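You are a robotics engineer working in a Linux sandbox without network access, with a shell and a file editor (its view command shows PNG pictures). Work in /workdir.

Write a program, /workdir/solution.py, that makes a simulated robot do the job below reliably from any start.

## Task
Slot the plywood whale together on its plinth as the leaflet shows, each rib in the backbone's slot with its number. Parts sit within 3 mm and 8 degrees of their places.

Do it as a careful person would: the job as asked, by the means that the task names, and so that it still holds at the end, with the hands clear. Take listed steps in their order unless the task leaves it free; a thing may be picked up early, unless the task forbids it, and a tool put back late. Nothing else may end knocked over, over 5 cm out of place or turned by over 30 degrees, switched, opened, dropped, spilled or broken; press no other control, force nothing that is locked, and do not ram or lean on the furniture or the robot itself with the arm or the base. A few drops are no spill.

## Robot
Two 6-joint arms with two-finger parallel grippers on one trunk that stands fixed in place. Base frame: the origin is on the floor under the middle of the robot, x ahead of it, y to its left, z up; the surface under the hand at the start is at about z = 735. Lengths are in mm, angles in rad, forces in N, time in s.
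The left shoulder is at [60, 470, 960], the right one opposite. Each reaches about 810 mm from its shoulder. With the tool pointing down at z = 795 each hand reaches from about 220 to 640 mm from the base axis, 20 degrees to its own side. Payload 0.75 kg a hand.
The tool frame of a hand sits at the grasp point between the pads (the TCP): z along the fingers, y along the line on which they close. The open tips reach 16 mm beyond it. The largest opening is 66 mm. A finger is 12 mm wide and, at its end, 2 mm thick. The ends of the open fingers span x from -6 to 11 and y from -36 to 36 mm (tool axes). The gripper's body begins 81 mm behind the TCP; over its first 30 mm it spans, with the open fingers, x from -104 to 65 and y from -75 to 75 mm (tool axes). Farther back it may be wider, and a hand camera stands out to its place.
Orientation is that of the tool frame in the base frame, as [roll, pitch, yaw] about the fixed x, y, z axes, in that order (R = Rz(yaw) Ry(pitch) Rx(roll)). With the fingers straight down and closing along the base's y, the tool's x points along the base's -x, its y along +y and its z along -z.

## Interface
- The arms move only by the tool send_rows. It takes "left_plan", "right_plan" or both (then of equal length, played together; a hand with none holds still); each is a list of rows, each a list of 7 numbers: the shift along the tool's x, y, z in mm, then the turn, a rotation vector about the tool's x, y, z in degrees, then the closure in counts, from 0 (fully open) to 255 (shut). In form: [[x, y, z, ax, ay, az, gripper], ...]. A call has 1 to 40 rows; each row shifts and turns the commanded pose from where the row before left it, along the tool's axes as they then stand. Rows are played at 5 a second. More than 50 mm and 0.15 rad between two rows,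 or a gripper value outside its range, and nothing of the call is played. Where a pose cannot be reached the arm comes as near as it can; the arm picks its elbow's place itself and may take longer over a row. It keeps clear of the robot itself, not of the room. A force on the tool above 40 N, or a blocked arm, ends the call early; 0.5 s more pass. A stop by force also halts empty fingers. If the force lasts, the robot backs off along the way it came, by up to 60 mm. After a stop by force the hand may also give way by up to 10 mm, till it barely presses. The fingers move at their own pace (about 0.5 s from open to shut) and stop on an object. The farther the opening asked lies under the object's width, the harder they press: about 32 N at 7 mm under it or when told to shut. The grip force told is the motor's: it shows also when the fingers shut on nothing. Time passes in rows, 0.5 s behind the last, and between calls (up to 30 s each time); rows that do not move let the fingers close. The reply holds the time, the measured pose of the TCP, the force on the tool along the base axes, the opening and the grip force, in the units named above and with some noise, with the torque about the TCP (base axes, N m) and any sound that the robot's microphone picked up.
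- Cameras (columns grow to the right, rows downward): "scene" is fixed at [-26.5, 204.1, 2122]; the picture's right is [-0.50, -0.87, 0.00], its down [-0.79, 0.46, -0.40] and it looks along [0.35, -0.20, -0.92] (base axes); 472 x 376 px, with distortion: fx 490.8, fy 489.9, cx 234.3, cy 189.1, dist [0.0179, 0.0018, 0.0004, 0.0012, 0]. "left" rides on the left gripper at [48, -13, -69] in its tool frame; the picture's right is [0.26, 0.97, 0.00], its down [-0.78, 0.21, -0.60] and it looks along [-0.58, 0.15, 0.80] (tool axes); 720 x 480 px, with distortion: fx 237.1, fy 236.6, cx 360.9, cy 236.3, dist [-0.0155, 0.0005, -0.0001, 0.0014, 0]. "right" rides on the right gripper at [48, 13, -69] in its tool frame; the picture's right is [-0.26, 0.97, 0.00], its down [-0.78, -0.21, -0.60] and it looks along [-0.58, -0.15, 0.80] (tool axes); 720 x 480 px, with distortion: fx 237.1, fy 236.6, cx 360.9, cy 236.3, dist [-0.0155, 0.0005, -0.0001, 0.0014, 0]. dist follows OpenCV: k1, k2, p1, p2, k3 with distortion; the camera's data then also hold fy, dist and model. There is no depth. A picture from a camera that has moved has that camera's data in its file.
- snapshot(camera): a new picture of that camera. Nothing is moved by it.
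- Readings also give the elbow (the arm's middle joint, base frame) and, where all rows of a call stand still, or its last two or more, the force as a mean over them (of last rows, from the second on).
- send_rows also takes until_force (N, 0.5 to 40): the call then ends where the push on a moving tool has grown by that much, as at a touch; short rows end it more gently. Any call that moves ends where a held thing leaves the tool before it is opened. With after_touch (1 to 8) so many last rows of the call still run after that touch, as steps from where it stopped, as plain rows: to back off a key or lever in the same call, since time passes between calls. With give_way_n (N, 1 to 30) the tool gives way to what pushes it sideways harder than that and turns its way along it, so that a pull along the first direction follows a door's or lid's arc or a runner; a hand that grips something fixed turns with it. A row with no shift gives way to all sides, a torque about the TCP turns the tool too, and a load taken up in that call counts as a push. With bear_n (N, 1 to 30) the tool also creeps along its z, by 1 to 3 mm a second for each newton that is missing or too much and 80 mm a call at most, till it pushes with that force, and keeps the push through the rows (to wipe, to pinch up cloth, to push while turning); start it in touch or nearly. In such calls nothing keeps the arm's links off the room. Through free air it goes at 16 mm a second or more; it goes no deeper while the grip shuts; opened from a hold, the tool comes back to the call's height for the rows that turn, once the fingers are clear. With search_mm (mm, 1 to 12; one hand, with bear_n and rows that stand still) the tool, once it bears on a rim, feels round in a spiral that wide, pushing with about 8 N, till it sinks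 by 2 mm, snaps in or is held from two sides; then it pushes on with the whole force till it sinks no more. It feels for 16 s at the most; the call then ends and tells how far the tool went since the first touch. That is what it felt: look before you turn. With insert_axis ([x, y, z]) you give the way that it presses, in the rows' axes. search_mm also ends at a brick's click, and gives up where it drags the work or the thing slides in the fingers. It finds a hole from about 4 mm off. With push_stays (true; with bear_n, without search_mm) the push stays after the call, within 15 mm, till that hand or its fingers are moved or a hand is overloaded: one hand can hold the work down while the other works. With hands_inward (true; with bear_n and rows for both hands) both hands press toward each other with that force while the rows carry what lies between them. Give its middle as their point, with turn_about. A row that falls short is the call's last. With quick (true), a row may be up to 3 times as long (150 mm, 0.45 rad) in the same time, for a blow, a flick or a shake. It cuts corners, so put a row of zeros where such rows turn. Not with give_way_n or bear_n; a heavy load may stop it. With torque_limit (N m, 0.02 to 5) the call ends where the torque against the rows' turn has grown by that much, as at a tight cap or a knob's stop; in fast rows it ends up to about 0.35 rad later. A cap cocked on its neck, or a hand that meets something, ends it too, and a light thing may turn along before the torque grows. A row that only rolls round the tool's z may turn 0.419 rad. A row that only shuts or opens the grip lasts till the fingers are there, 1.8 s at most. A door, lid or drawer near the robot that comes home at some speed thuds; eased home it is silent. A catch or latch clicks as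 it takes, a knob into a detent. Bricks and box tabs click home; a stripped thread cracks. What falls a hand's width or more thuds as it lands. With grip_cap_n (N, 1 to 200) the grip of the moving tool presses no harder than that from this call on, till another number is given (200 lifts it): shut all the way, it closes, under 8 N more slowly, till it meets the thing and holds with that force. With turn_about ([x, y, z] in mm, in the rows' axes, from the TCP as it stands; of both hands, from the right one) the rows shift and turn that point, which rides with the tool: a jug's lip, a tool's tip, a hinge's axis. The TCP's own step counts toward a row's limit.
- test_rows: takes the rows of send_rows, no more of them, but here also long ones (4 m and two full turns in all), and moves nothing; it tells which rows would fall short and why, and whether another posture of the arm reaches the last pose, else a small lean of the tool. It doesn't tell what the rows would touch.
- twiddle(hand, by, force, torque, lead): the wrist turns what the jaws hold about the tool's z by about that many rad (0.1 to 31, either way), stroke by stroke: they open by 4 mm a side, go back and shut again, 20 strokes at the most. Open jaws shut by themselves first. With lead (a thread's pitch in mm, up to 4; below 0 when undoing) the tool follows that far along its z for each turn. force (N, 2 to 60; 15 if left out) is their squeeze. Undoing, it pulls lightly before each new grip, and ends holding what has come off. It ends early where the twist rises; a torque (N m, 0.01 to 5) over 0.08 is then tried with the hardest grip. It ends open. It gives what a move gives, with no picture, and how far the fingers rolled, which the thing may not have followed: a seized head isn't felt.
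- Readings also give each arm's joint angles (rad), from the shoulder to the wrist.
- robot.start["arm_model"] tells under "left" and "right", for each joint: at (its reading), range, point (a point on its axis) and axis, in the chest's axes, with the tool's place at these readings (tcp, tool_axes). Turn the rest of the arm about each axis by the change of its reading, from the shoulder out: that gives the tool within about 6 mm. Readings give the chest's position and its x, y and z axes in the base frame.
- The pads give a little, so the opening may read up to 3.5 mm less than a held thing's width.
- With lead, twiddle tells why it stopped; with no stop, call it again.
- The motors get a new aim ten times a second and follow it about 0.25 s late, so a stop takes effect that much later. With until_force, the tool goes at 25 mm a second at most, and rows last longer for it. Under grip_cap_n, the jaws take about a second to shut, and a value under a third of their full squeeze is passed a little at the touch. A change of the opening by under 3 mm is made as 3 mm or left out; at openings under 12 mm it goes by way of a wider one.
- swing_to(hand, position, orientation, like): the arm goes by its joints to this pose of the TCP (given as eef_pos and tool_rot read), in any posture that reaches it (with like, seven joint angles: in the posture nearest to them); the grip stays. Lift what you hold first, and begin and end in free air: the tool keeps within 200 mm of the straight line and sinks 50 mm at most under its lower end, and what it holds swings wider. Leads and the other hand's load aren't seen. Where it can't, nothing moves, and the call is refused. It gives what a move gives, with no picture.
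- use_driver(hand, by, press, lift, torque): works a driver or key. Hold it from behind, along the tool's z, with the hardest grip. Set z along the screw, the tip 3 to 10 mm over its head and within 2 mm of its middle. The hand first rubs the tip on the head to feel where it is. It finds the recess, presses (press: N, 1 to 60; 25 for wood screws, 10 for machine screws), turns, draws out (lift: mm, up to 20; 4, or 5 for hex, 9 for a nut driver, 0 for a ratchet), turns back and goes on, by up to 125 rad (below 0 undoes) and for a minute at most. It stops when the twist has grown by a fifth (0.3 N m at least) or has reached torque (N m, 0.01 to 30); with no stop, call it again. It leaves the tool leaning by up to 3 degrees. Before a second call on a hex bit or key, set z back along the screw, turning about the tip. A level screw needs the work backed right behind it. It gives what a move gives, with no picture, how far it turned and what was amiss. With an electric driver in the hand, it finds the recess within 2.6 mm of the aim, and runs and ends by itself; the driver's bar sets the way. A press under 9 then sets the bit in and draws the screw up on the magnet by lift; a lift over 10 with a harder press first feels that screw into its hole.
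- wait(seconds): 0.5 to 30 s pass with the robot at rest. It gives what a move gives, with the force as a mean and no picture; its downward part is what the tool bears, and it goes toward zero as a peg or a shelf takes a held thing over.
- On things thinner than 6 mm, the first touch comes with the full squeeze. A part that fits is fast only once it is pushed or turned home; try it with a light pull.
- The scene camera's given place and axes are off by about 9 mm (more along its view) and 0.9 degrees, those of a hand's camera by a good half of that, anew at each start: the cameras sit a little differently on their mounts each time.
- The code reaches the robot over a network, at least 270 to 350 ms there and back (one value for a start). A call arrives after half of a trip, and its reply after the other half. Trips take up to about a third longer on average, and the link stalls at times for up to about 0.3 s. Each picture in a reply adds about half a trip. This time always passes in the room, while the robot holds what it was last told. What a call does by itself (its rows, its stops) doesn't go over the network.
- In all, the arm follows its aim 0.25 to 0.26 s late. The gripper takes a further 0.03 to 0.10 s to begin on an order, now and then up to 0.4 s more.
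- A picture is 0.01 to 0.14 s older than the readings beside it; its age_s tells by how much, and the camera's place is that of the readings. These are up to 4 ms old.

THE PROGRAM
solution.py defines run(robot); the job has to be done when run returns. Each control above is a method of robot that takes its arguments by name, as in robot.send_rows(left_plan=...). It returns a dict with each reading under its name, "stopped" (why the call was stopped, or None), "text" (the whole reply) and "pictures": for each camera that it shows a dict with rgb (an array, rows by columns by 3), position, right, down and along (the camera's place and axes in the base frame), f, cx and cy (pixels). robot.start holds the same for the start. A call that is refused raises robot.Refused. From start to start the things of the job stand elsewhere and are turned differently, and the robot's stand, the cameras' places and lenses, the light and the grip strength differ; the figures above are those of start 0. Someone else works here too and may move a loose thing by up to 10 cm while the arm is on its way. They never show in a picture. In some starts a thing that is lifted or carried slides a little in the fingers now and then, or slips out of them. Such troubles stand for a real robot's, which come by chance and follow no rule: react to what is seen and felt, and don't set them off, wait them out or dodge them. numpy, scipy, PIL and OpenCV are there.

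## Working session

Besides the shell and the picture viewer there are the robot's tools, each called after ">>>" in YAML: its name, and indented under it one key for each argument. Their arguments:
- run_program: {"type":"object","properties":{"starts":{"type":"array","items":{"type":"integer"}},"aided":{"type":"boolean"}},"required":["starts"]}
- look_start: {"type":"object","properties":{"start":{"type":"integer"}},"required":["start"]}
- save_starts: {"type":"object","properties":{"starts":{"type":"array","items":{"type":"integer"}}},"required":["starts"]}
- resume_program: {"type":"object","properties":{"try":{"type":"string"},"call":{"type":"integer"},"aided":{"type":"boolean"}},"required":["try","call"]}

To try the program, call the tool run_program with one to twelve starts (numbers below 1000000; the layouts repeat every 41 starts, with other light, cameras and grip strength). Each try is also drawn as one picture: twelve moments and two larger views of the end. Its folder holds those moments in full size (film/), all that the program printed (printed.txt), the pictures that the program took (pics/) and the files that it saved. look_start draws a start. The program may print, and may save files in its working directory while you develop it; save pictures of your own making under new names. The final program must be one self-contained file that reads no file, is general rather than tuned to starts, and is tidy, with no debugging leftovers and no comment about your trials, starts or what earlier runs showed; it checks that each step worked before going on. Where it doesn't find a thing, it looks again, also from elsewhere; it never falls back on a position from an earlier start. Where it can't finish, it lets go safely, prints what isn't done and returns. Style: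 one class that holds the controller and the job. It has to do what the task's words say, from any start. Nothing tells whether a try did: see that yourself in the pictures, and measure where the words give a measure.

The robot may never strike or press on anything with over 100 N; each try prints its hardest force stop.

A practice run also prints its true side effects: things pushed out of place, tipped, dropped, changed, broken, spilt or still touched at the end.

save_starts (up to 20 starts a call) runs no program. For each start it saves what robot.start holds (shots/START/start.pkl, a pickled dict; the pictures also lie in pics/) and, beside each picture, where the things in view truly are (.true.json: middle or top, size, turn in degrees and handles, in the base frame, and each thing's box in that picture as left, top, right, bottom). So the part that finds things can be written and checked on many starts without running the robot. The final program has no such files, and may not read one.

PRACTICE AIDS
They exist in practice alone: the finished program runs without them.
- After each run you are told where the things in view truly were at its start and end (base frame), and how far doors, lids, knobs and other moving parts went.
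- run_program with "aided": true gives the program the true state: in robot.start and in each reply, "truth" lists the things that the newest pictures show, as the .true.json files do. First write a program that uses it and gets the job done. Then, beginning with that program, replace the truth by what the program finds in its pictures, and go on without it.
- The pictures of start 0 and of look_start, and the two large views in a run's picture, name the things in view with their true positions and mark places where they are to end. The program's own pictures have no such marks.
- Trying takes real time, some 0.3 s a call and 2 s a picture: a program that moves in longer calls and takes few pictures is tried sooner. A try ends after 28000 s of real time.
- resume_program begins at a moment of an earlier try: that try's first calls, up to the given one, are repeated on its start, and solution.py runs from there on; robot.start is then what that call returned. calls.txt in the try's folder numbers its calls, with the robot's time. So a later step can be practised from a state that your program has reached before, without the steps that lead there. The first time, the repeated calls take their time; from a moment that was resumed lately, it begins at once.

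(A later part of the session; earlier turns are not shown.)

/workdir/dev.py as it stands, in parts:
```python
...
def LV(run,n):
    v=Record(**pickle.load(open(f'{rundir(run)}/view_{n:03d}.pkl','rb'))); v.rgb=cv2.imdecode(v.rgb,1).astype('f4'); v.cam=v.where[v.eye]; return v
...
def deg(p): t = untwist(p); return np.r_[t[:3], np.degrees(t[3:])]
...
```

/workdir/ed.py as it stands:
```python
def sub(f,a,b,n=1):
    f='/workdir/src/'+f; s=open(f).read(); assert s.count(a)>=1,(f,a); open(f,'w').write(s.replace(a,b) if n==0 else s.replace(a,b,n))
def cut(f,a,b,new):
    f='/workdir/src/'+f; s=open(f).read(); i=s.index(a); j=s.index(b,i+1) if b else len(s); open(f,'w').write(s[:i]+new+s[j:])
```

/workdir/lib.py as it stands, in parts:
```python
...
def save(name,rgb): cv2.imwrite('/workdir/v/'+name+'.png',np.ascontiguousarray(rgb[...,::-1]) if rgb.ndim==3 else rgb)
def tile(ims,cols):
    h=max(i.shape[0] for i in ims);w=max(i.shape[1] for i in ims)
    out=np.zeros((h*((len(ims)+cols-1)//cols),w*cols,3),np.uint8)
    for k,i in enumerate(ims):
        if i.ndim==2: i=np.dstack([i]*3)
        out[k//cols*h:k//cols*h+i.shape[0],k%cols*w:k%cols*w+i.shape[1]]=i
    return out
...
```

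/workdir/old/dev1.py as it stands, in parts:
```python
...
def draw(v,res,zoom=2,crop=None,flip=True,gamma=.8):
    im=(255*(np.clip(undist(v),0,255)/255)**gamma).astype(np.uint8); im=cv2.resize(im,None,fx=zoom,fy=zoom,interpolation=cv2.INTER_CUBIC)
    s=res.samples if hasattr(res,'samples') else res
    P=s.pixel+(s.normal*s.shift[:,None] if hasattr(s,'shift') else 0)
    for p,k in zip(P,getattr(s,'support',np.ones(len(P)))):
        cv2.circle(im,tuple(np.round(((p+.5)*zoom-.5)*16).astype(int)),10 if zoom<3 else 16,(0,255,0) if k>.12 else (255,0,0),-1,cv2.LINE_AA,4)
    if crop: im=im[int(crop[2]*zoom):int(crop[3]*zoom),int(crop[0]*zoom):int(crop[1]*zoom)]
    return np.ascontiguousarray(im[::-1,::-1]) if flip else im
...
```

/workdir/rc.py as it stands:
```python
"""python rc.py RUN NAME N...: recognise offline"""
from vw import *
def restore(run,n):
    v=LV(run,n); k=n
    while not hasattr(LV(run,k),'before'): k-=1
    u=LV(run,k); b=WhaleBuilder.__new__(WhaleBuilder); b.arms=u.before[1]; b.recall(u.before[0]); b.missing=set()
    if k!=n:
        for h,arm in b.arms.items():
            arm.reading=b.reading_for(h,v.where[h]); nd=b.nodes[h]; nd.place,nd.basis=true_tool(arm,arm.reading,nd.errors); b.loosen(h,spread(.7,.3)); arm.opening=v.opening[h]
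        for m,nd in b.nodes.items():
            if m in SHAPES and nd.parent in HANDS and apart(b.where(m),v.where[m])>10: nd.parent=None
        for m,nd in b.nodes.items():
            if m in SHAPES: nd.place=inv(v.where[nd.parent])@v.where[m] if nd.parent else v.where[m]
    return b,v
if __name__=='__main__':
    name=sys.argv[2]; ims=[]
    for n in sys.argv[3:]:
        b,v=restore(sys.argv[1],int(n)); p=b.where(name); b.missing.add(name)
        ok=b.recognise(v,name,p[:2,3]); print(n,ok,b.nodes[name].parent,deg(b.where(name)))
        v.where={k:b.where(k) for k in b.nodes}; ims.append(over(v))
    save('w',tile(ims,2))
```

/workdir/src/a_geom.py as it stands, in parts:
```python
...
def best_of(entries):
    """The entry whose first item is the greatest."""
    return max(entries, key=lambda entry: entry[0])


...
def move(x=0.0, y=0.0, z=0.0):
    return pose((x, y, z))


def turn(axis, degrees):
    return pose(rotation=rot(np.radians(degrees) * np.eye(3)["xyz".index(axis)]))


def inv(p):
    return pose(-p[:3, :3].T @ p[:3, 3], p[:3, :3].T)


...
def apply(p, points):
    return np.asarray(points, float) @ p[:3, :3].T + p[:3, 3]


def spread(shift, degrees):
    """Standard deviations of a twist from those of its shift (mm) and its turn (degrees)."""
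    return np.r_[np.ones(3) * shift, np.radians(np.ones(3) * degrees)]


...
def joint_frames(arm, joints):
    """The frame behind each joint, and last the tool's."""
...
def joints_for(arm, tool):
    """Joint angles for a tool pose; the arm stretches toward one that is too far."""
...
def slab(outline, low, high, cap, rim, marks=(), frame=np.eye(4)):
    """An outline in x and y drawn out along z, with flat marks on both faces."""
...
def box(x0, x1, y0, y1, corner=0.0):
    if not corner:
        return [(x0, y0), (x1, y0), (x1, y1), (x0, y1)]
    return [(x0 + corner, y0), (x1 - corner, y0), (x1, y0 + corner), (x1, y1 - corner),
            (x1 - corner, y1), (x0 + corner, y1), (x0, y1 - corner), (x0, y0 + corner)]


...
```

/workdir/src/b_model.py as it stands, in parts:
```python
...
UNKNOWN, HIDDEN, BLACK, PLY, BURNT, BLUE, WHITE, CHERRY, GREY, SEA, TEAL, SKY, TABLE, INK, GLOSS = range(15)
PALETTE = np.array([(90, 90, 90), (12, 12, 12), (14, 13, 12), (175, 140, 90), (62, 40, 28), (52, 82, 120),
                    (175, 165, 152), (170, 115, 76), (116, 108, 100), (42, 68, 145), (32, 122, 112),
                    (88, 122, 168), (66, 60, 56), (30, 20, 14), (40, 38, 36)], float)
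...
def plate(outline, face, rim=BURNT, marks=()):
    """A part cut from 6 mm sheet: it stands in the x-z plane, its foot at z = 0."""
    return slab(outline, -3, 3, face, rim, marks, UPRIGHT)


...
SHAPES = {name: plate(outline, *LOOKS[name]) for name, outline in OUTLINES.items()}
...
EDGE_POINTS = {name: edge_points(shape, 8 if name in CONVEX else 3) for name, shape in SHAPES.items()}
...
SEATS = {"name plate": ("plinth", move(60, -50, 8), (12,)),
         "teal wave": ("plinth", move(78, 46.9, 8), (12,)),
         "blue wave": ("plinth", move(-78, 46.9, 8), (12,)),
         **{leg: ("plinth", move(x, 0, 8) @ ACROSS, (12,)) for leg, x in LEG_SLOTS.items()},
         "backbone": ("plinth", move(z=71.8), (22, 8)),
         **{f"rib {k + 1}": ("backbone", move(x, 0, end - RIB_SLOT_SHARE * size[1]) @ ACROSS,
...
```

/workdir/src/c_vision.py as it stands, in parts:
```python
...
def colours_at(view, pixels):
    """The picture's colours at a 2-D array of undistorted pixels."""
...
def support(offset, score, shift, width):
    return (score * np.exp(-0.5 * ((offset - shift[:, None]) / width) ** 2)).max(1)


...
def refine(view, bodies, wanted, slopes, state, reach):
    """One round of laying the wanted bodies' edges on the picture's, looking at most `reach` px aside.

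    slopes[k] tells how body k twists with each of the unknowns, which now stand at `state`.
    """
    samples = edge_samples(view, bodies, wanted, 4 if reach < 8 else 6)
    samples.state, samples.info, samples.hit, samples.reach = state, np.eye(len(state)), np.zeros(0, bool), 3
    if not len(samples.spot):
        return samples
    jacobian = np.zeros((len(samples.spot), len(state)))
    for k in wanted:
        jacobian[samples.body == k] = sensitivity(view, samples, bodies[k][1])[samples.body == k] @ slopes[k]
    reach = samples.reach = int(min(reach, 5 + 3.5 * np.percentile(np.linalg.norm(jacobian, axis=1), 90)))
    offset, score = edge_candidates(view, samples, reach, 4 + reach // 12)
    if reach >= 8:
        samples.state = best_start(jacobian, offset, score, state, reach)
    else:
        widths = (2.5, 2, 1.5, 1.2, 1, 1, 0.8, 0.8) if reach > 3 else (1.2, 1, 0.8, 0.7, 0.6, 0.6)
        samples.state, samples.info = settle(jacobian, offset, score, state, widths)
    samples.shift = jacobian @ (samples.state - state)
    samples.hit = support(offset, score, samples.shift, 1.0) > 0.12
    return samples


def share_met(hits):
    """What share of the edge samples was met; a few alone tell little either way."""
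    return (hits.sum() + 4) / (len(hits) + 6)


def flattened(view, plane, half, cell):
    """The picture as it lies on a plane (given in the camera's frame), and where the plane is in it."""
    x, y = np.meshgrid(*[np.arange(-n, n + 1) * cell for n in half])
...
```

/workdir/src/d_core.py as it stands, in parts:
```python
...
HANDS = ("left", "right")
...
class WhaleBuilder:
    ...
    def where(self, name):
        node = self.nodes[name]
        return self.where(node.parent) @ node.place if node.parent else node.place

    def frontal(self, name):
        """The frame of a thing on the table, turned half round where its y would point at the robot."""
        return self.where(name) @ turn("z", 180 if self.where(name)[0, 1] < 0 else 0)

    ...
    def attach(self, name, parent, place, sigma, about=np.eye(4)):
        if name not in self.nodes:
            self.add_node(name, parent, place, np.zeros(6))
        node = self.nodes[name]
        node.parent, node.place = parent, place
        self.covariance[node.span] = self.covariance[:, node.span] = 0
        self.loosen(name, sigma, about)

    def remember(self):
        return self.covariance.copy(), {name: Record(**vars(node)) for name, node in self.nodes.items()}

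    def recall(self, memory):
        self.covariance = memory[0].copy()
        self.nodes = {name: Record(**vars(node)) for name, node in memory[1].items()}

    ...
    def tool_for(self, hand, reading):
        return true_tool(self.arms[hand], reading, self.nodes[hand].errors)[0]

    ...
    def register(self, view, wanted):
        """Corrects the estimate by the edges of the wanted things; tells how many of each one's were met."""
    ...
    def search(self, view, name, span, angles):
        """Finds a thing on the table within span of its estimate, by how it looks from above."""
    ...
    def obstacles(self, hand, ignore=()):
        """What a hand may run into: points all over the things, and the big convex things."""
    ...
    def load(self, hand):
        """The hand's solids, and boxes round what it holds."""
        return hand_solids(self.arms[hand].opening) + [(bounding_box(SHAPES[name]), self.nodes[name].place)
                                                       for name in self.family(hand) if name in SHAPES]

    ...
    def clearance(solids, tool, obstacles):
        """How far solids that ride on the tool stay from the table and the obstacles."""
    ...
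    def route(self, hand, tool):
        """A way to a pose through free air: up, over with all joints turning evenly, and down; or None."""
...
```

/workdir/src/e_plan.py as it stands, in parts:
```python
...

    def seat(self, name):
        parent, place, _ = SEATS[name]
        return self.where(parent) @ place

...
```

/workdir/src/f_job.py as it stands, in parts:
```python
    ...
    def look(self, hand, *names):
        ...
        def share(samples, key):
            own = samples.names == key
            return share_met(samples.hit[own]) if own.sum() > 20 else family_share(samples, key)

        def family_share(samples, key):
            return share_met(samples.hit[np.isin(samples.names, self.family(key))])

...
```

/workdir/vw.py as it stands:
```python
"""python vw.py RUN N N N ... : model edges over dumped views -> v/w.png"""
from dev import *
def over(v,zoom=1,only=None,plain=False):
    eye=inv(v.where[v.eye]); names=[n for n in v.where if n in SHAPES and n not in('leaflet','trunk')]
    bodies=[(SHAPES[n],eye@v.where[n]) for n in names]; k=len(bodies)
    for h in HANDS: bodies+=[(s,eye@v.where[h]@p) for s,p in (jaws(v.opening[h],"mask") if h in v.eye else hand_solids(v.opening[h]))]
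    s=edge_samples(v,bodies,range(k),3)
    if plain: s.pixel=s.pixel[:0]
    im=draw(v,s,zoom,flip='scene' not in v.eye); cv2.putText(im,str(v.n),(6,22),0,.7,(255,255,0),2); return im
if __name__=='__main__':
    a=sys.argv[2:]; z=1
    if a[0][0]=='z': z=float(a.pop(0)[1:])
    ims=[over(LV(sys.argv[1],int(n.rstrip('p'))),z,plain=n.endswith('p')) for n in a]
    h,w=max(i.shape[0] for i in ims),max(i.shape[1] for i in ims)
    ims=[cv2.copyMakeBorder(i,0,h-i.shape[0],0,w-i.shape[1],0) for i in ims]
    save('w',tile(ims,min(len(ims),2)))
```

View /workdir/v/w.png

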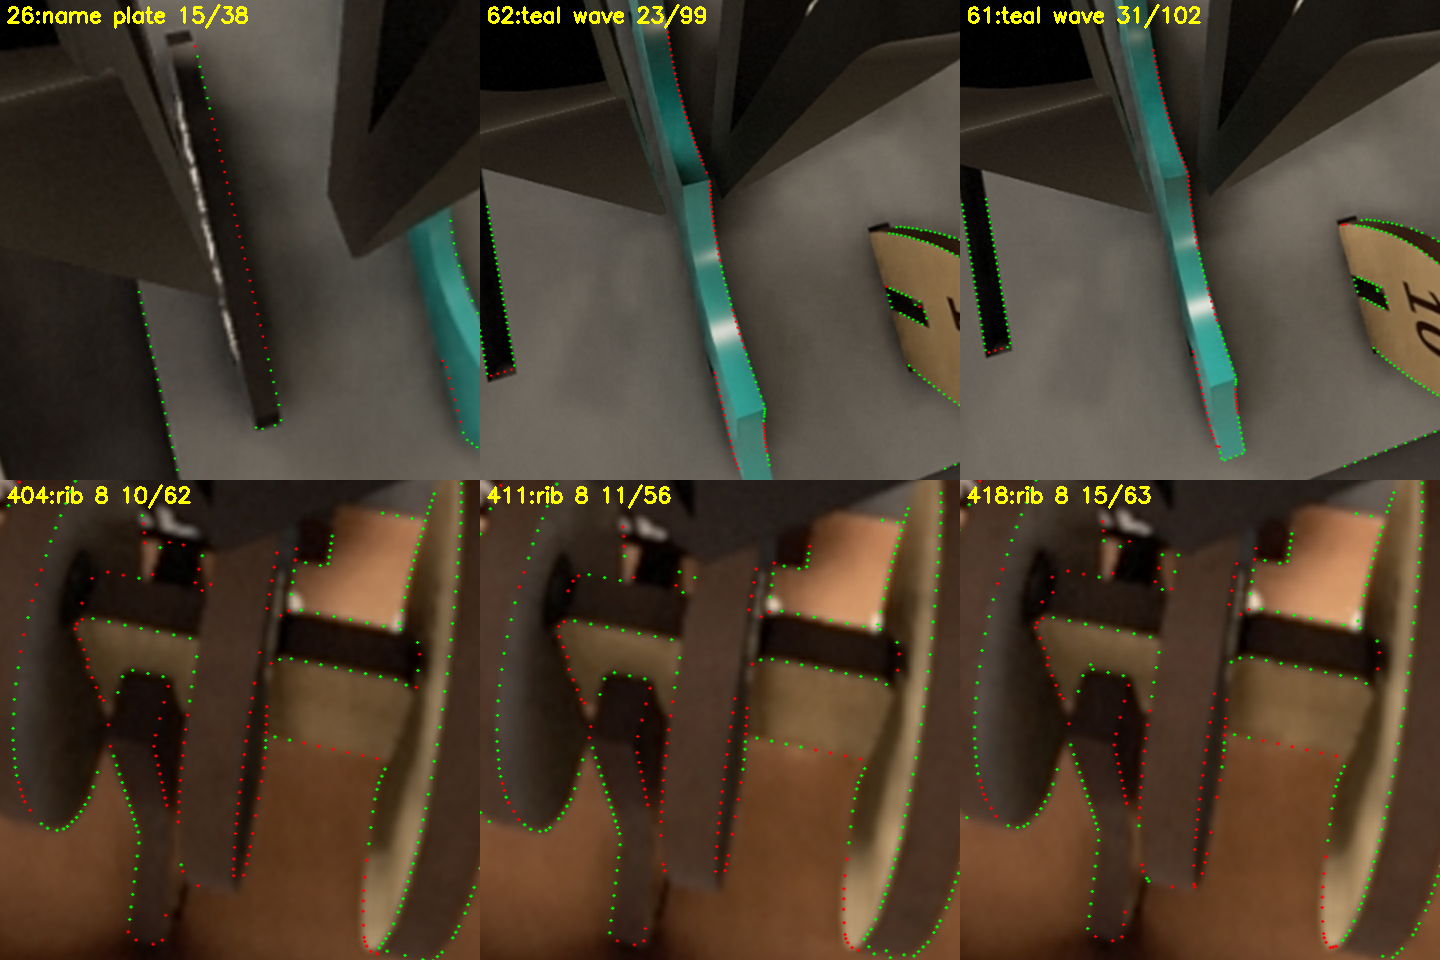

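```bash
cd /workdir && sed -n 72,180p src/a_geom.py; cat src/y_drop.py src/y_stop.py
```

```text
def between(a, b, share):
    return pose(a[:3, 3] + share * (b[:3, 3] - a[:3, 3]), a[:3, :3] @ rot(share * rotvec(inv(a) @ b)))


def apart(a, b):
    """How far two poses differ, in mm at a hand's length from their origin."""
    return np.linalg.norm(untwist(inv(a) @ b) * (1, 1, 1, 150, 150, 150))


def apply(p, points):
    return np.asarray(points, float) @ p[:3, :3].T + p[:3, 3]


def spread(shift, degrees):
    """Standard deviations of a twist from those of its shift (mm) and its turn (degrees)."""
    return np.r_[np.ones(3) * shift, np.radians(np.ones(3) * degrees)]


def heading(p):
    """Direction of a pose's x axis on the table, in degrees."""
    return np.degrees(np.arctan2(p[1, 0], p[0, 0]))


def level(p, z):
    """The upright pose at height z that is nearest to p."""
    return move(p[0, 3], p[1, 3], z) @ turn("z", heading(p))


DOWN = turn("y", 180)


def facing(target, distance, yaw=0.0, pitch=0.0, roll=0.0):
    """Tool pose that points at the target from a distance: straight down unless pitched or rolled."""
    return move(*target) @ turn("z", yaw) @ turn("y", -pitch) @ turn("x", roll) @ DOWN @ move(z=-distance)


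# ---------------------------------------------------------------- arm kinematics

def arm_geometry(model, chest):
    """Link lengths of an arm: waist, shoulder, elbow and a wrist whose three axes meet."""
    shoulder, elbow, wrist, tcp = apply(chest, [*np.array(model["point"])[[1, 3, 5]], model["tcp"]])
    upper = np.linalg.norm(elbow - shoulder)
    return Record(shoulder=shoulder, upper=upper, fore=np.linalg.norm(wrist - elbow),
                  hand=np.linalg.norm(tcp - wrist), limits=np.delete(model["range"], 2, 0),
                  crook=np.arccos((elbow - shoulder)[2] / upper) - model["at"][1])


def joint_frames(arm, joints):
    """The frame behind each joint, and last the tool's."""
    waist, shoulder, elbow, roll, pitch, spin = np.degrees(joints)
    crook = np.degrees(arm.crook)
    frames = [move(*arm.shoulder) @ turn("z", -waist)]
    for link in (turn("y", shoulder + crook), move(z=arm.upper) @ turn("y", elbow - crook),
                 move(z=arm.fore) @ turn("z", -roll), turn("y", pitch), turn("z", -spin), move(z=arm.hand)):
        frames.append(frames[-1] @ link)
    return frames


def tool_at(arm, joints):
    return joint_frames(arm, joints)[-1]


def wrist_offset(arm, tool):
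    return tool[:3, 3] - arm.hand * tool[:3, 2] - arm.shoulder


def joints_for(arm, tool):
    """Joint angles for a tool pose; the arm stretches toward one that is too far."""
    x, y, z = offset = wrist_offset(arm, tool)
    far = np.linalg.norm(offset)
    bend = np.arccos(np.clip((far ** 2 - arm.upper ** 2 - arm.fore ** 2) / (2 * arm.upper * arm.fore), -1, 1))
    waist = -np.arctan2(y, x)
    slope = np.arctan2(np.hypot(x, y), z) - np.arctan2(arm.fore * np.sin(bend), arm.upper + arm.fore * np.cos(bend))
    wrist = rot((0, -slope - bend, 0)) @ rot((0, 0, waist)) @ tool[:3, :3]
    return np.array([waist, slope - arm.crook, bend + arm.crook, -np.arctan2(wrist[1, 2], wrist[0, 2]),
                     np.arccos(np.clip(wrist[2, 2], -1, 1)), -np.arctan2(wrist[2, 1], -wrist[2, 0])])


def reach_margin(arm, tool):
    """How far (mm, or hundredths of a radian) a tool pose lies inside what the arm does well."""
    joints = joints_for(arm, tool)
    room = np.minimum(joints - arm.limits[:, 0], arm.limits[:, 1] - joints)
    far = np.linalg.norm(wrist_offset(arm, tool))
    return min(arm.upper + arm.fore - 4 - far, far - 230, 100 * (room.min() - 0.06), 100 * (joints[4] - 0.3))


def raised(arm, tool, height):
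    """A tool pose lifted, and drawn in toward the shoulder if it were out of reach otherwise."""
    tool = move(z=height) @ tool
    x, y, z = wrist_offset(arm, tool)
    keep = min(1, np.sqrt((arm.upper + arm.fore - 4) ** 2 - z * z) / np.hypot(x, y))
    return move(x * (keep - 1), y * (keep - 1)) @ tool


def joint_axes(arm, joints):
    """How the tool twists with each joint."""
    frames = joint_frames(arm, joints)
    axes = [adjoint(inv(frames[-1]) @ frame)[:, axis] for frame, axis in zip(frames, (5, 4, 4, 5, 4, 5))]
    return np.transpose(axes) * (-1, 1, 1, -1, 1, -1)


def true_tool(arm, reading, errors):
    """Where the tool truly is at a reading, and how it twists with each of the arm's errors.

    These are a twist of the tool, a twist of the stand, the joints' zeros and the joints' sag.
    """
    joints = joints_for(arm, reading)
    axes = joint_axes(arm, joints)

import zlib
_Dev = Dev
class Dev(_Dev):
    victims = None
    def set_in(self, hand, name, turned):
        if self.victims is None:
            self.rng = np.random.default_rng(zlib.crc32(self.robot.start["pictures"]["left"]["rgb"].tobytes()))
            self.victims = set(self.rng.choice([n for n in SEATS], 2, replace=False).tolist()); say('victims', self.victims)
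        self.drop = hand if name in self.victims else None
        self.victims.discard(name)
        return super().set_in(hand, name, turned)
    def play(self, hand, commands, *a, **k):
        if getattr(self, 'drop', None) == hand and len(commands) > 3:
            self.drop = None
            n = max(1, int(self.rng.uniform(0.1, 0.8) * len(commands)))
            super().play(hand, commands[:n], *a, **k)
            r = self.robot.send_rows(**{hand + '_plan': [[0] * 7] * 4 + [[0] * 6 + [255]] * 3})
            self.take_readings(r)
            say('!! DROPPED', self.held_by(hand), self.where(hand)[:3, 3], r['stopped'])
            raise Trouble('dropped on purpose')
        return super().play(hand, commands, *a, **k)
def run(robot):
    b = Dev(robot)
    try:
        b.survey()
        for n in list(SEATS)[:6]: b.install(n)
    except Trouble as e:
        print('FAILED', e)
        b.picture('right'); b.picture('scene')
```

```bash
cd /workdir && for f in $(grep -l "held thing left\|has slipped out" runs/*/log.txt); do echo "== $f: $(tail -c 120 $(dirname $f)/printed.txt | tail -1)"; grep -n "held thing left\|has slipped out" $f | grep -v "^[0-9]*:!!.*held thing" | head -3 | while IFS=: read n rest; do awk -v n=$n 'NR<n&&/^=====/{a=$0} NR<n&&/^ > /{s=$0} NR<n&&/^[lr] t/{p=$0} NR==n{gsub(/ +/," ",a); print substr(a,1,120); print "   " s "|" substr(p,1,45) " -> " substr($0,1,45) substr($0,length($0)-130,70)}' $f; done; done 2>&1 | tail -70
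```

```text
== runs/013_start0/log.txt: EXC Trouble('the left arm stopped short')
===== backbone [('left', array([-157.5 , 0. , 45.24, 0. , 150. , 0. ]), 6.0)]
    > advance left|l t 793.8 at [406.8 128.2 867.9] lag [ -2 -11 -> l t 795.5 at [407.6 128.7 862.8] lag [0 0 0 0] F [0.1, -0.3, 2.7] op 0.0 stopped in row 4 (left hand): the held thi
== runs/025_start2/log.txt: EXC Trouble('the fluke is not in its seat')
===== fluke [('right', array([ -0.12, -2.47, -0.65, -111.62, -0.02, 0.22]), np.float64(35.84240661946052))]
    > travel right|l t 3272.5 at [461.9  37.  885.8] lag [  2    -> r t 3276.0 at [ 435.4 -378.4  979.3] lag [0 0 F [3.6, 0.1, 0.6] op 5.3 stopped in row 11 (right hand): the held thi
== runs/027_start12/log.txt: EXC Trouble('the rib 7 is not in its seat')
===== rib 7 [('right', array([ 0. , 0. , 46.17, -114.04, 114.04, 24.24]), 53.8), ('left', array([-17.39, 0. , 24.42, 0. 
    > advance right 6|r t 1453.8 at [ 655.5 -345.3  813.8] lag [  1 -> r t 1456.1 at [ 657.6 -344.9  864.7] lag [0 0] F [4.9, 0.5, 1.8] op 0.0 stopped in row 5 (right hand): the held thi
== runs/027_start7/log.txt: EXC Trouble('the rib 8 is not in its seat')
===== rib 8 [('right', array([ 0. , 0. , 43.49, -114.04, -114.04, -24.24]), 48.8), ('left', array([ 15.45, 0. , 22.66, 0
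    > travel right|r t 2058.9 at [ 656.8 -236.1  853.9] lag [-3  -> r t 2068.9 at [433.7 -16.7 964. ] lag [0 0 0 .1] op 0.0 stopped in row 39 (right hand): the held thing left the too
== runs/029_start12/log.txt: ind leg, backbone, rib 1, rib 2, rib 3, rib 4, rib 5, rib 6, rib 7, rib 8, rib 9, rib 10, rib 11, rib 12, fluke, spout.
===== name plate [('right', array([ 2.93, 8.08, 19.37, -146.81, -11.54, 42.75]), 6.0), ('left', array([-39.55, 0. , 29.5
    > travel right|r t 612.8 at [ 385.1 -239.8  933.9] lag [ 1 1 -> r t 617.9 at [ 522.7 -241.1  938.1] lag [0 0 .9] op 0.0 stopped in row 14 (right hand): the held thing left the too
== runs/032_start43/log.txt: n place: backbone, rib 1, rib 2, rib 3, rib 4, rib 5, rib 6, rib 7, rib 8, rib 9, rib 10, rib 11, rib 12, fluke, spout.
===== front leg [('left', array([ -6.73, 0. , 76.71, 178.46, 0. , 23.49]), 6.0)]
    > advance left 3|l t 709.8 at [443.5  46.6 850.8] lag [ -1   7 -> l t 711.5 at [443.7  46.7 847.1] lag [0 0 0 0] F [0.0, -0.7, 2.3] op 0.0 stopped in row 3 (left hand): the held thi
== runs/033_start87/log.txt: The whale is built.
===== hind leg [('right', array([ 0. , 0. , 76. , -106.65, 106.65, 34.65]), 27.1)]
    > travel right|r t 677.9 at [ 699.9 -339.9  890.1] lag [-1 2 -> r t 686.1 at [466.6  22.9 912.1] lag [0 0 0 0[-5.3, -5.3, -1.5] op 0.0 stopped in row 30 (right hand): the held thi
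== runs/034_start87/log.txt: ind leg, backbone, rib 1, rib 2, rib 3, rib 4, rib 5, rib 6, rib 7, rib 8, rib 9, rib 10, rib 11, rib 12, fluke, spout.
===== teal wave [('right', array([ 49.25, 0. , 25.9 , -173.87, -0. , 46.59]), 6.0)]
    > advance right 6|r t 380.4 at [ 494.2 -409.4  792.9] lag [-1 2 -> r t 382.9 at [ 495.  -409.9  842.7] lag [0 0  F [2.3, 0.4, -1.0] op 0.0 stopped in row 6 (right hand): the held thi
== runs/040_start27/log.txt:  stopped short: stopped in row 6 (right hand): the held thing left the tool; the commanded pose is now the measured one
===== teal wave [('right', array([ 47., 0., 26., 0., 180., 0.]), 6.0)]
    > advance right 6|r t 331.0 at [ 420.6 -510.7  793.6] lag [-1 1 -> r t 333.4 at [ 420.1 -511.4  845.3] lag [0 0  F [-2.0, 1.2, 0.0] op 0.0 stopped in row 6 (right hand): the held thi
== runs/044_start24/log.txt: n place: backbone, rib 1, rib 2, rib 3, rib 4, rib 5, rib 6, rib 7, rib 8, rib 9, rib 10, rib 11, rib 12, fluke, spout.
===== backbone [('left', array([-64., 0., 15., 0., 180., 0.]), 6.0)]
    > travel left|l t 1196.9 at [543.7 227.9 846.9] lag [-1 29  -> l t 1200.5 at [531.8 234.5 981.7] lag [0 0 0 ] F [8.7, -3.8, 2.8] op 0.0 stopped in row 4 (left hand): the held thi
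```

```bash
cd /workdir && cat jumps.py | head -30; python - <<'E'
import glob,re,numpy as np
out=[]
for f in sorted(glob.glob('/workdir/runs/03[3-8]*/log.txt')+glob.glob('/workdir/runs/044*/log.txt')):
    part=None; last=None; ctx=''
    for l in open(f):
        if l.startswith('====='): part=l[6:l.index('[')].strip(); last=None; w=re.findall(r'\]\), (?:np.float64\()?([\d.]+)',l)
        elif l.startswith(' > '):
            if l.split()[1] in('hand_over',): last=None
            if l.split()[1]=='grip': last=np.zeros(6)
            if l.split()[1] in ('travel','advance','back_off'): ctx=l.split()[1]
        elif l.startswith('   in hand'):
            v=np.array(l[l.index('[')+1:l.index(']')].split(),float)
            if last is not None:
                d=v-last
                if np.linalg.norm(d[:3])>5 or np.linalg.norm(d[3:])>8: out.append((f.split('/')[-2],part,[x[:4] for x in w],ctx,d.round(0).astype(int).tolist()))
            last=v
for o in out: print(*o)
E
```

```text
import glob,re,sys,numpy as np
for f in sorted(glob.glob(f'runs/{sys.argv[1]}_*/log.txt')):
    last=None;out=[];ctx=''
    for l in open(f):
        if l.startswith('====='): part=l[6:l.index('[')].strip(); w=['']
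        if l.startswith(' > grip'): last=np.zeros(6); n=0
        if l.startswith(' > ') and not l.startswith((' > adv',' > trav',' > back')): ctx=l[3:].split()[0]
        if l.startswith('   in hand'):
            v=np.array(l[l.index('[')+1:l.index(']')].split(),float); d=v-last
            if np.linalg.norm(d[:3])>2.8 or np.linalg.norm(d[3:])>3.5: out.append(f"{part}/{ctx}{n}/w{w[0]}:{d[0]:.0f},{d[2]:.0f},{np.linalg.norm(d[3:]):.0f}deg")
            last=v; n+=1
    print(f.split('/')[1],*out)
033_start87 front leg ['27.4'] travel [-1, 0, 7, 0, 0, 0]
033_start91 backbone ['41.7'] advance [3, 0, 4, 0, -1, -1]
033_start92 rib 4 ['6.0'] travel [1, 0, 6, 0, 2, 0]
033_start99 rib 6 ['6.0'] travel [0, 0, 6, 0, 3, 0]
034_start93 front leg ['6.0'] travel [1, 0, 7, 0, 0, 0]
034_start93 rib 6 ['6.0'] travel [0, 0, 5, 0, 2, 0]
034_start93 spout ['6.0'] advance [0, 0, 7, 0, 0, 0]
035_start55 rib 1 ['52'] travel [0, 0, -7, 0, 0, 0]
035_start57 rib 6 ['6.0'] advance [13, 0, 6, 0, -3, -1]
036_start128 rib 3 ['6.0'] advance [0, 0, 6, 0, 1, 0]
036_start96 rib 7 ['6.0'] travel [-1, 0, 7, 0, 4, 0]
038_start206 teal wave ['6.0'] advance [3, 0, 8, 0, 3, 0]
038_start216 front leg ['6.0'] advance [1, 0, 5, 0, 0, 0]
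044_start24 backbone ['41.7'] advance [-5, -1, 2, -6, 31, -6]
044_start27 spout ['6.0'] advance [0, 0, 5, 0, 0, 0]
044_start65 teal wave ['6.0', '6.0'] advance [-7, 0, 9, 0, 1, 0]
044_start87 rib 6 ['6.0'] travel [3, 0, 10, 0, -3, 0]
```

```bash
cd /workdir && export OMP_NUM_THREADS=1 && cat > t.py <<'E'
from rc import *
b,v=restore('044_start24',141); u=LV('044_start24',142)
for n in SEATS: pass
arm=b.arms['left']; print('sh',arm.shoulder,arm.limits)
path=b.route('left',u.where['left']); place=b.nodes['backbone'].place
solids,obs=b.load('left'),b.obstacles('left')
for p in path:
    t=b.tool_for('left',p); w=t@place; q=joints_for(arm,p); fr=joint_frames(arm,q)
    pts=apply(w,EDGE_POINTS['backbone']); 
    def seg(a,c):
        d=c-a; s=np.clip((pts-a)@d/(d@d),0,1); return np.linalg.norm(pts-a-s[:,None]*d,axis=1).min()
    print(t[:3,3].round(),'head',apply(w,(-238,0,30)).round(),'tail',apply(w,(200,0,55)).round(),q,'room %.0f upper %.0f fore %.0f'%(b.clearance(solids,t,obs),seg(fr[1][:3,3],fr[2][:3,3]),seg(fr[2][:3,3],fr[3][:3,3])))
E
python t.py | awk 'NR<8||NR%3==0'; grep -n "129[0-9]\.\|128[4-9]\." runs/044_start24/calls.txt | cut -c1-200
```

```text
sh [ 60. 470. 960.] [[-3.05  3.05]
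 [-1.82  1.22]
 [ 0.03  3.11]
 [-3.05  3.05]
 [-1.83  2.2 ]
 [-3.05  3.05]]
[555. 220. 887.] head [567. 406. 876.] tail [548. -32. 902.] [0.46 0.72 1.05 0.03 1.25 0.41] room 40 upper 379 fore 206
[ 553.  220. 1037.] head [ 560.  405. 1025.] tail [ 555.  -32. 1053.] [0.46 0.78 0.43 0.03 1.81 0.42] room 40 upper 287 fore 192
[ 543.  211. 1035.] head [ 592.  390. 1023.] tail [ 487.  -35. 1051.] [0.47 0.78 0.43 0.06 1.84 0.21] room 40 upper 302 fore 196
[ 533.  203. 1033.] head [ 621.  366. 1019.] tail [ 421.  -23. 1052.] [ 0.48  0.79  0.43  0.09  1.86 -0.  ] room 40 upper 304 fore 196
[ 522.  195. 1032.] head [ 646.  333. 1012.] tail [ 361.    2. 1058.] [ 0.49  0.79  0.43  0.12  1.89 -0.22] room 40 upper 295 fore 195
[ 511.  187. 1031.] head [ 663.  292. 1005.] tail [ 311.   37. 1065.] [ 0.51  0.79  0.43  0.15  1.92 -0.43] room 40 upper 274 fore 192
[ 500.  180. 1030.] head [672. 245. 997.] tail [ 272.   82. 1074.] [ 0.52  0.8   0.43  0.18  1.95 -0.64] room 37 upper 243 fore 186
[ 490.  173. 1030.] head [670. 195. 990.] tail [ 246.  133. 1082.] [ 0.53  0.8   0.43  0.21  1.97 -0.85] room 30 upper 204 fore 175
[ 479.  166. 1030.] head [658. 144. 985.] tail [ 234.  187. 1089.] [ 0.54  0.8   0.43  0.24  2.   -1.07] room 34 upper 157 fore 152
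[ 468.  160. 1030.] head [636.  95. 983.] tail [ 237.  240. 1092.] [ 0.56  0.8   0.43  0.27  2.03 -1.28] room 40 upper 105 fore 105
[ 457.  154. 1030.] head [604.  49. 985.] tail [ 252.  289. 1092.] [ 0.57  0.81  0.43  0.3   2.06 -1.49] room 40 upper 53 fore 55
[ 446.  149. 1031.] head [564.  10. 991.] tail [ 280.  330. 1087.] [ 0.58  0.81  0.43  0.34  2.08 -1.7 ] room 40 upper 27 fore 28
[ 435.  144. 1032.] head [ 517.  -21. 1001.] tail [ 316.  362. 1077.] [ 0.59  0.81  0.43  0.37  2.11 -1.92] room 40 upper 62 fore 61
[ 425.  139. 1033.] head [ 466.  -42. 1015.] tail [ 359.  381. 1061.] [ 0.6   0.81  0.43  0.4   2.14 -2.13] room 40 upper 109 fore 105
[424. 133. 988.] head [436. -53. 980.] tail [ 398.  384. 1002.] [ 0.61  0.79  0.64  0.38  1.99 -2.35] room 40 upper 179 fore 168
607:607 1284.8 s send_rows
608:608 1285.2 s snapshot
609:609 1295.0 s send_rows
610:610 1297.5 s send_rows
611:611 1298.0 s snapshot
```

```bash
cd /workdir && grep -rn "leaflet" old/*.py old/*/*.py exp/* 2>/dev/null | grep -i "slab\|STATION\|search\|box(" | cut -c1-260 | sort -u -t: -k3 | head; python - <<'E'
import pickle,numpy as np
W=pickle.load(open('/workdir/worlds.pkl','rb'))
for s in range(20):
    r=np.linalg.inv(W[s]['rest'])@W[s]['leaflet']; print(s,r[:2,3].round(),round(np.degrees(np.arctan2(r[1,0],r[0,0]))),end=' | ')
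E
```

```text
old/final_039.py:1509:        """Puts things where the search for them begins, their parts in them and the leaflet behind the rest."""
old/src_037/f_job.py:131:        """Puts things where the search for them begins, with their parts in them; the leaflet stands behind the rest."""
old/src_v1/b_model.py:97:SHAPES["leaflet"] = slab(box(-202, 202, 0, 304), -3, 0, WHITE, WHITE, (), turn("x", 60))
old/final_039.py:426:SHAPES["leaflet"] = slab(box(-280, 280, 0, 304), -100, 0, HIDDEN, HIDDEN, (), turn("x", 60))
0 [ 32. 159.] 16 | 1 [43. 26.] 3 | 2 [-90.  60.] 16 | 3 [  4. 140.] -2 | 4 [-3. 37.] -13 | 5 [-43.  53.] -4 | 6 [-18. 184.] -34 | 7 [-24.  68.] 3 | 8 [160. 147.] -26 | 9 [27. 51.] -8 | 10 [ 73. 121.] 7 | 11 [-12.  69.] -13 | 12 [10. 36.] -8 | 13 [-1. 58.] -3 | 14 [70. 18.] -6 | 15 [-73.  43.] -2 | 16 [-20.  16.] -2 | 17 [-8. 57.] 8 | 18 [14. 62.] -13 | 19 [-16.  47.] 13 | 
```

```bash
cd /workdir && export OMP_NUM_THREADS=1 && cat > t.py <<'E'
from rc import *
import dev, time
SHAPES['sheet']=slab(box(-202, 202, 0, 304), -3, 0, WHITE, WHITE, (), turn("x", 60))
ims=[]
for run in sys.argv[1:]:
    log=open(f'runs/{run}/log.txt').read(); n=int(re.search(r'===== name plate.*?reg (\d+)',log,re.S)[1]) if '=====' in log else None
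    b,_=restore(run,n); v=LV(run,6); t=time.time()
    for h in HANDS: b.nodes[h].place=v.where[h]
    b.attach('sheet',None,b.frontal('rest')@move(0,90),spread((8,8,0),(0,0,2)))
    score,place=b.search(v,'sheet',(200,130),np.arange(-45,46,5))
    b.nodes['sheet'].place=place
    arms=b.arms; b.arms={}
    s=b.register(v,['sheet']); r=inv(b.where('rest'))@b.where('sheet')
    print(run,int(run.split('start')[1])%41,round(score,2),s.hit.sum(),len(s.hit),deg(r).round(),deg(inv(place)@b.where('sheet')).round(),round(time.time()-t,1),flush=True)
    s.support=s.hit*1.; ims.append(draw(v,s,1,flip=False))
save('w',tile(ims,4))
E
sed -i 's/^from rc import \*/from rc import *\nimport re/' t.py; python t.py $(cd runs; ls -d 038* 044*)
```

```text
038_start205 0 0.54 80 127 [-32.  79.   0.   0.   0.   6.] [1. 5. 0. 0. 0. 1.] 0.3
038_start206 1 0.4 67 94 [61. 24.  0.  0.  0.  4.] [ 1. -6.  0.  0.  0. -0.] 0.4
038_start208 3 0.71 99 100 [-22.  30.   0.   0.   0.   2.] [-4. -4.  0.  0.  0.  1.] 0.4
038_start209 4 0.5 44 113 [ 97. 111.   0.   0.   0.  -0.] [ 6.  0.  0.  0.  0. -0.] 0.3
038_start210 5 0.51 72 128 [-43.  46.   0.   0.   0.  -4.] [-3. -3.  0.  0.  0. -1.] 0.4
038_start211 6 0.48 85 96 [-28.  17.   0.   0.   0.   1.] [1. 5. 0. 0. 0. 1.] 0.4
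038_start212 7 0.63 124 132 [-49.  95.   0.   0.   0.  -1.] [-2. -3.  0.  0.  0.  1.] 0.4
038_start213 8 0.44 80 114 [59. 43.  0.  0.  0. 10.] [1. 0. 0. 0. 0. 1.] 0.4
038_start216 11 0.53 56 113 [158. 169.   0.   0.   0.  -4.] [-0. -2.  0.  0.  0. -1.] 0.4
038_start217 12 0.35 42 121 [109. 123.   0.   0.   0.   5.] [ 4. -6.  0.  0.  0.  1.] 0.3
038_start219 14 0.56 84 122 [84. 35.  0.  0.  0. -4.] [ 0.  6.  0.  0.  0. -0.] 0.4
038_start222 17 0.52 104 162 [18. 72.  0.  0.  0. 11.] [3. 3. 0. 0. 0. 1.] 0.4
044_start24 24 0.52 85 134 [ 20. 104.   0.   0.   0.   1.] [-0.  5.  0.  0.  0. -1.] 0.4
044_start27 27 0.55 73 113 [21. 50.  0.  0.  0. -2.] [1. 6. 0. 0. 0. 0.] 0.3
044_start65 24 0.45 83 127 [ 20. 103.   0.   0.   0.   1.] [1. 6. 0. 0. 0. 1.] 0.3
044_start87 5 0.47 67 121 [-47.  52.   0.   0.   0.  -5.] [-3. -2.  0.  0.  0. -1.] 0.3
```

View /workdir/v/w.png

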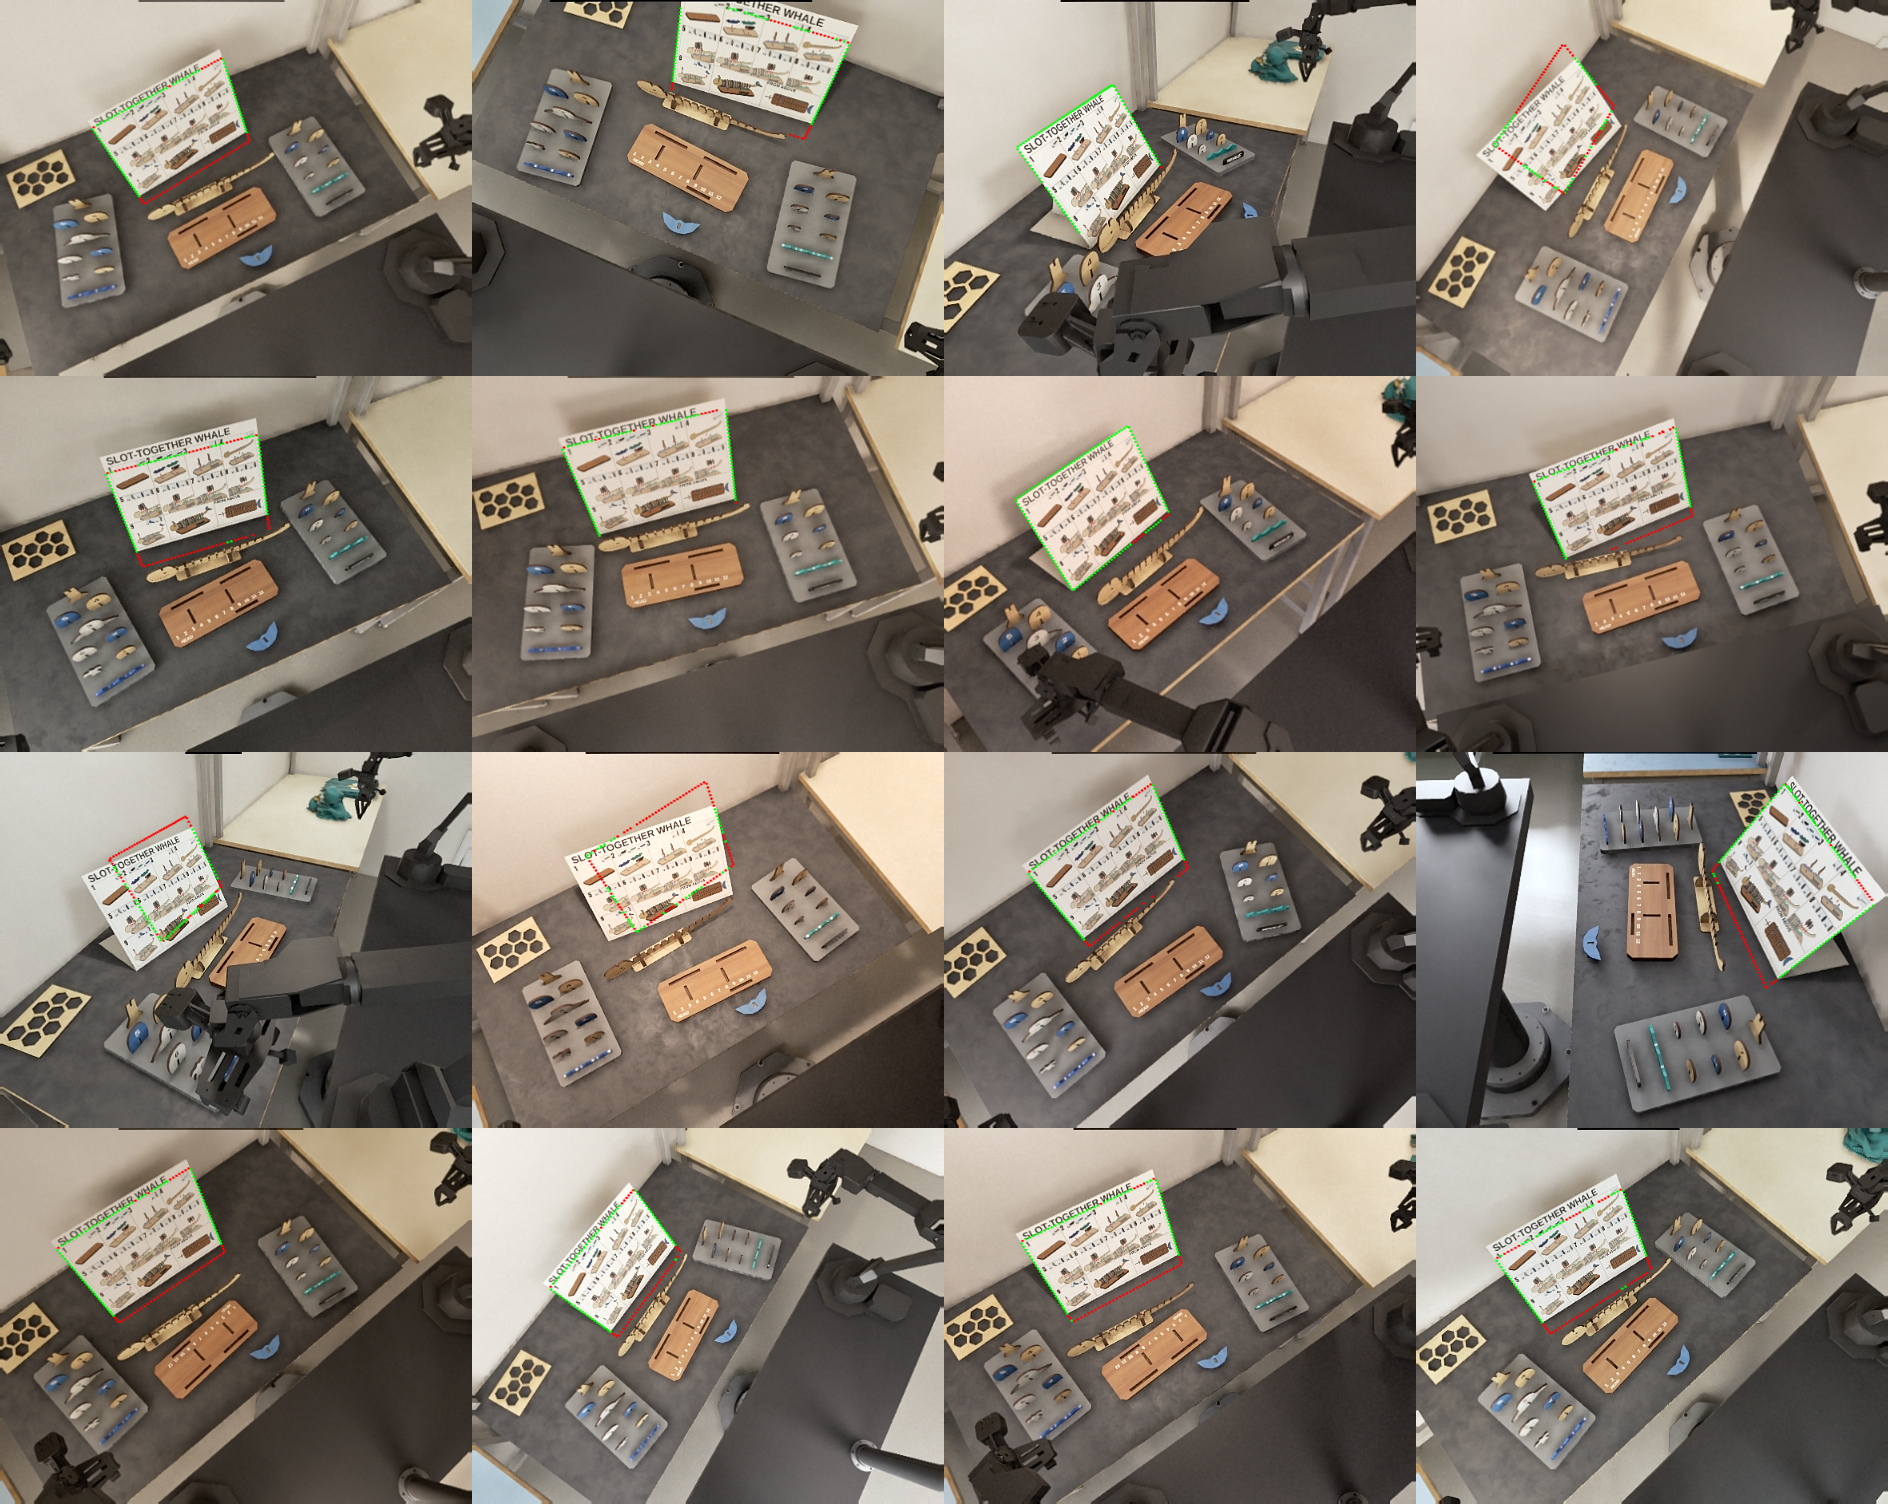

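```bash
cd /workdir && export OMP_NUM_THREADS=1 && python - <<'E'
s=open('t.py').read()
i=s.index("    b.attach('sheet'"); j=s.index("    print(run")
s=s[:i]+'''    b.arms={}; b.attach('sheet',None,np.eye(4),np.zeros(6)); before=b.remember(); fits=[]
    for x,y,a in product((-80,0,80),(60,140),(-20,0,20)):
        b.attach('sheet',None,b.frontal('rest')@move(x,y)@turn('z',a),spread((35,35,0),(0,0,8)))
        s=b.register(v,['sheet']); fits.append((share_met(s.hit),b.remember(),s)); b.recall(before)
    score,m,s=best_of(fits); b.recall(m); r=inv(b.where('rest'))@b.where('sheet'); place=b.where('sheet'); print(np.sort([f[0] for f in fits])[::-1][:8],end=' ')
'''+s[j:]
open('t.py','w').write(s)
E
python t.py $(cd runs; ls -d 038* 044*)
```

```text
[0.94 0.89 0.89 0.88 0.88 0.88 0.88 0.88] 038_start205 0 0.94 124 130 [-33.  93.   0.   0.   0.   6.] [0. 0. 0. 0. 0. 0.] 2.1
[0.88 0.88 0.88 0.87 0.87 0.86 0.86 0.86] 038_start206 1 0.88 96 108 [65. 76.  0.  0.  0.  4.] [0. 0. 0. 0. 0. 0.] 2.0
[0.98 0.98 0.97 0.97 0.97 0.97 0.97 0.87] 038_start208 3 0.98 134 135 [ 3. 56.  0.  0.  0.  0.] [0. 0. 0. 0. 0. 0.] 2.1
[0.89 0.88 0.88 0.88 0.88 0.88 0.87 0.87] 038_start209 4 0.89 103 114 [  2.  64.   0.   0.   0. -14.] [0. 0. 0. 0. 0. 0.] 2.0
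[0.89 0.88 0.88 0.88 0.88 0.88 0.88 0.86] 038_start210 5 0.89 118 131 [-27.  98.   0.   0.   0.  -4.] [0. 0. 0. 0. 0. 0.] 2.0
[0.87 0.87 0.87 0.86 0.86 0.86 0.86 0.86] 038_start211 6 0.87 120 137 [-18.  58.   0.   0.   0.   1.] [0. 0. 0. 0. 0. 0.] 2.1
[0.91 0.91 0.91 0.9  0.9  0.89 0.87 0.87] 038_start212 7 0.91 122 132 [-51.  94.   0.   0.   0.  -1.] [0. 0. 0. 0. 0. 0.] 2.1
[0.88 0.87 0.87 0.87 0.84 0.83 0.82 0.63] 038_start213 8 0.88 117 132 [70. 89.  0.  0.  0. 11.] [0. 0. 0. 0. 0. 0.] 2.1
[0.96 0.95 0.94 0.94 0.94 0.88 0.88 0.87] 038_start216 11 0.96 120 123 [ -2. 108.   0.   0.   0. -19.] [0. 0. 0. 0. 0. 0.] 2.0
[0.89 0.88 0.88 0.88 0.88 0.87 0.84 0.84] 038_start217 12 0.89 114 127 [ 35.  71.   0.   0.   0. -10.] [0. 0. 0. 0. 0. 0.] 2.0
[0.93 0.88 0.87 0.87 0.86 0.86 0.86 0.86] 038_start219 14 0.93 128 136 [86. 50.  0.  0.  0. -4.] [0. 0. 0. 0. 0. 0.] 2.1
[0.99 0.99 0.99 0.99 0.99 0.89 0.89 0.89] 038_start222 17 0.99 161 161 [ -7. 102.   0.   0.   0.  13.] [0. 0. 0. 0. 0. 0.] 2.0
[0.99 0.99 0.87 0.87 0.86 0.86 0.86 0.86] 044_start24 24 0.99 134 134 [ 19. 126.   0.   0.   0.   1.] [0. 0. 0. 0. 0. 0.] 2.1
[0.94 0.87 0.87 0.87 0.87 0.86 0.85 0.84] 044_start27 27 0.94 111 116 [22. 65.  0.  0.  0. -1.] [0. 0. 0. 0. 0. 0.] 1.9
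[0.89 0.89 0.88 0.88 0.86 0.86 0.86 0.85] 044_start65 24 0.89 113 126 [ 34. 145.   0.   0.   0.   1.] [0. 0. 0. 0. 0. 0.] 2.1
[0.89 0.89 0.89 0.88 0.88 0.88 0.88 0.87] 044_start87 5 0.89 112 124 [-26.  99.   0.   0.   0.  -4.] [0. 0. 0. 0. 0. 0.] 2.0
```

```bash
cd /workdir && export OMP_NUM_THREADS=1 && python - <<'E'
from ed import *
# A: misses in deep shade tell nothing
sub('c_vision.py','''    samples.state, samples.info, samples.hit, samples.reach = state, np.eye(len(state)), np.zeros(0, bool), 3
''','''    samples.state, samples.info, samples.reach = state, np.eye(len(state)), 3
    samples.hit = samples.telling = np.zeros(0, bool)
''')
sub('c_vision.py','''    samples.hit = support(offset, score, samples.shift, 1.0) > 0.12
    return samples
''','''    samples.hit = support(offset, score, samples.shift, 1.0) > 0.12
    samples.telling = samples.hit | ~in_deep_shade(view, samples)
    return samples


def in_deep_shade(view, samples):
    """Which samples have a light material beside them that shows next to black."""
    aside = samples.shift[:, None] + (-2.5, 2.5)
    colours = colours_at(view, samples.pixel[:, None] + samples.normal[:, None] * aside[..., None])
    return ((colours.sum(2) < 75) & (PALETTE[samples.sides].sum(2) > 200) & (samples.sides != UNKNOWN)).any(1)
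''')
sub('f_job.py','''            own = samples.names == key
            return share_met(samples.hit[own]) if own.sum() > 20 else family_share(samples, key)
''','''            own = samples.telling & (samples.names == key)
            return share_met(samples.hit[own]) if own.sum() > 20 else family_share(samples, key)
''') if False else None
sub('e_plan.py','def seat','def seat')
E
grep -ln "def look(" src/*.py; wc -l src/e_plan.py src/f_job.py
```

```text
src/f_job.py
src/x_log.py
  136 src/e_plan.py
  573 src/f_job.py
  709 total
```

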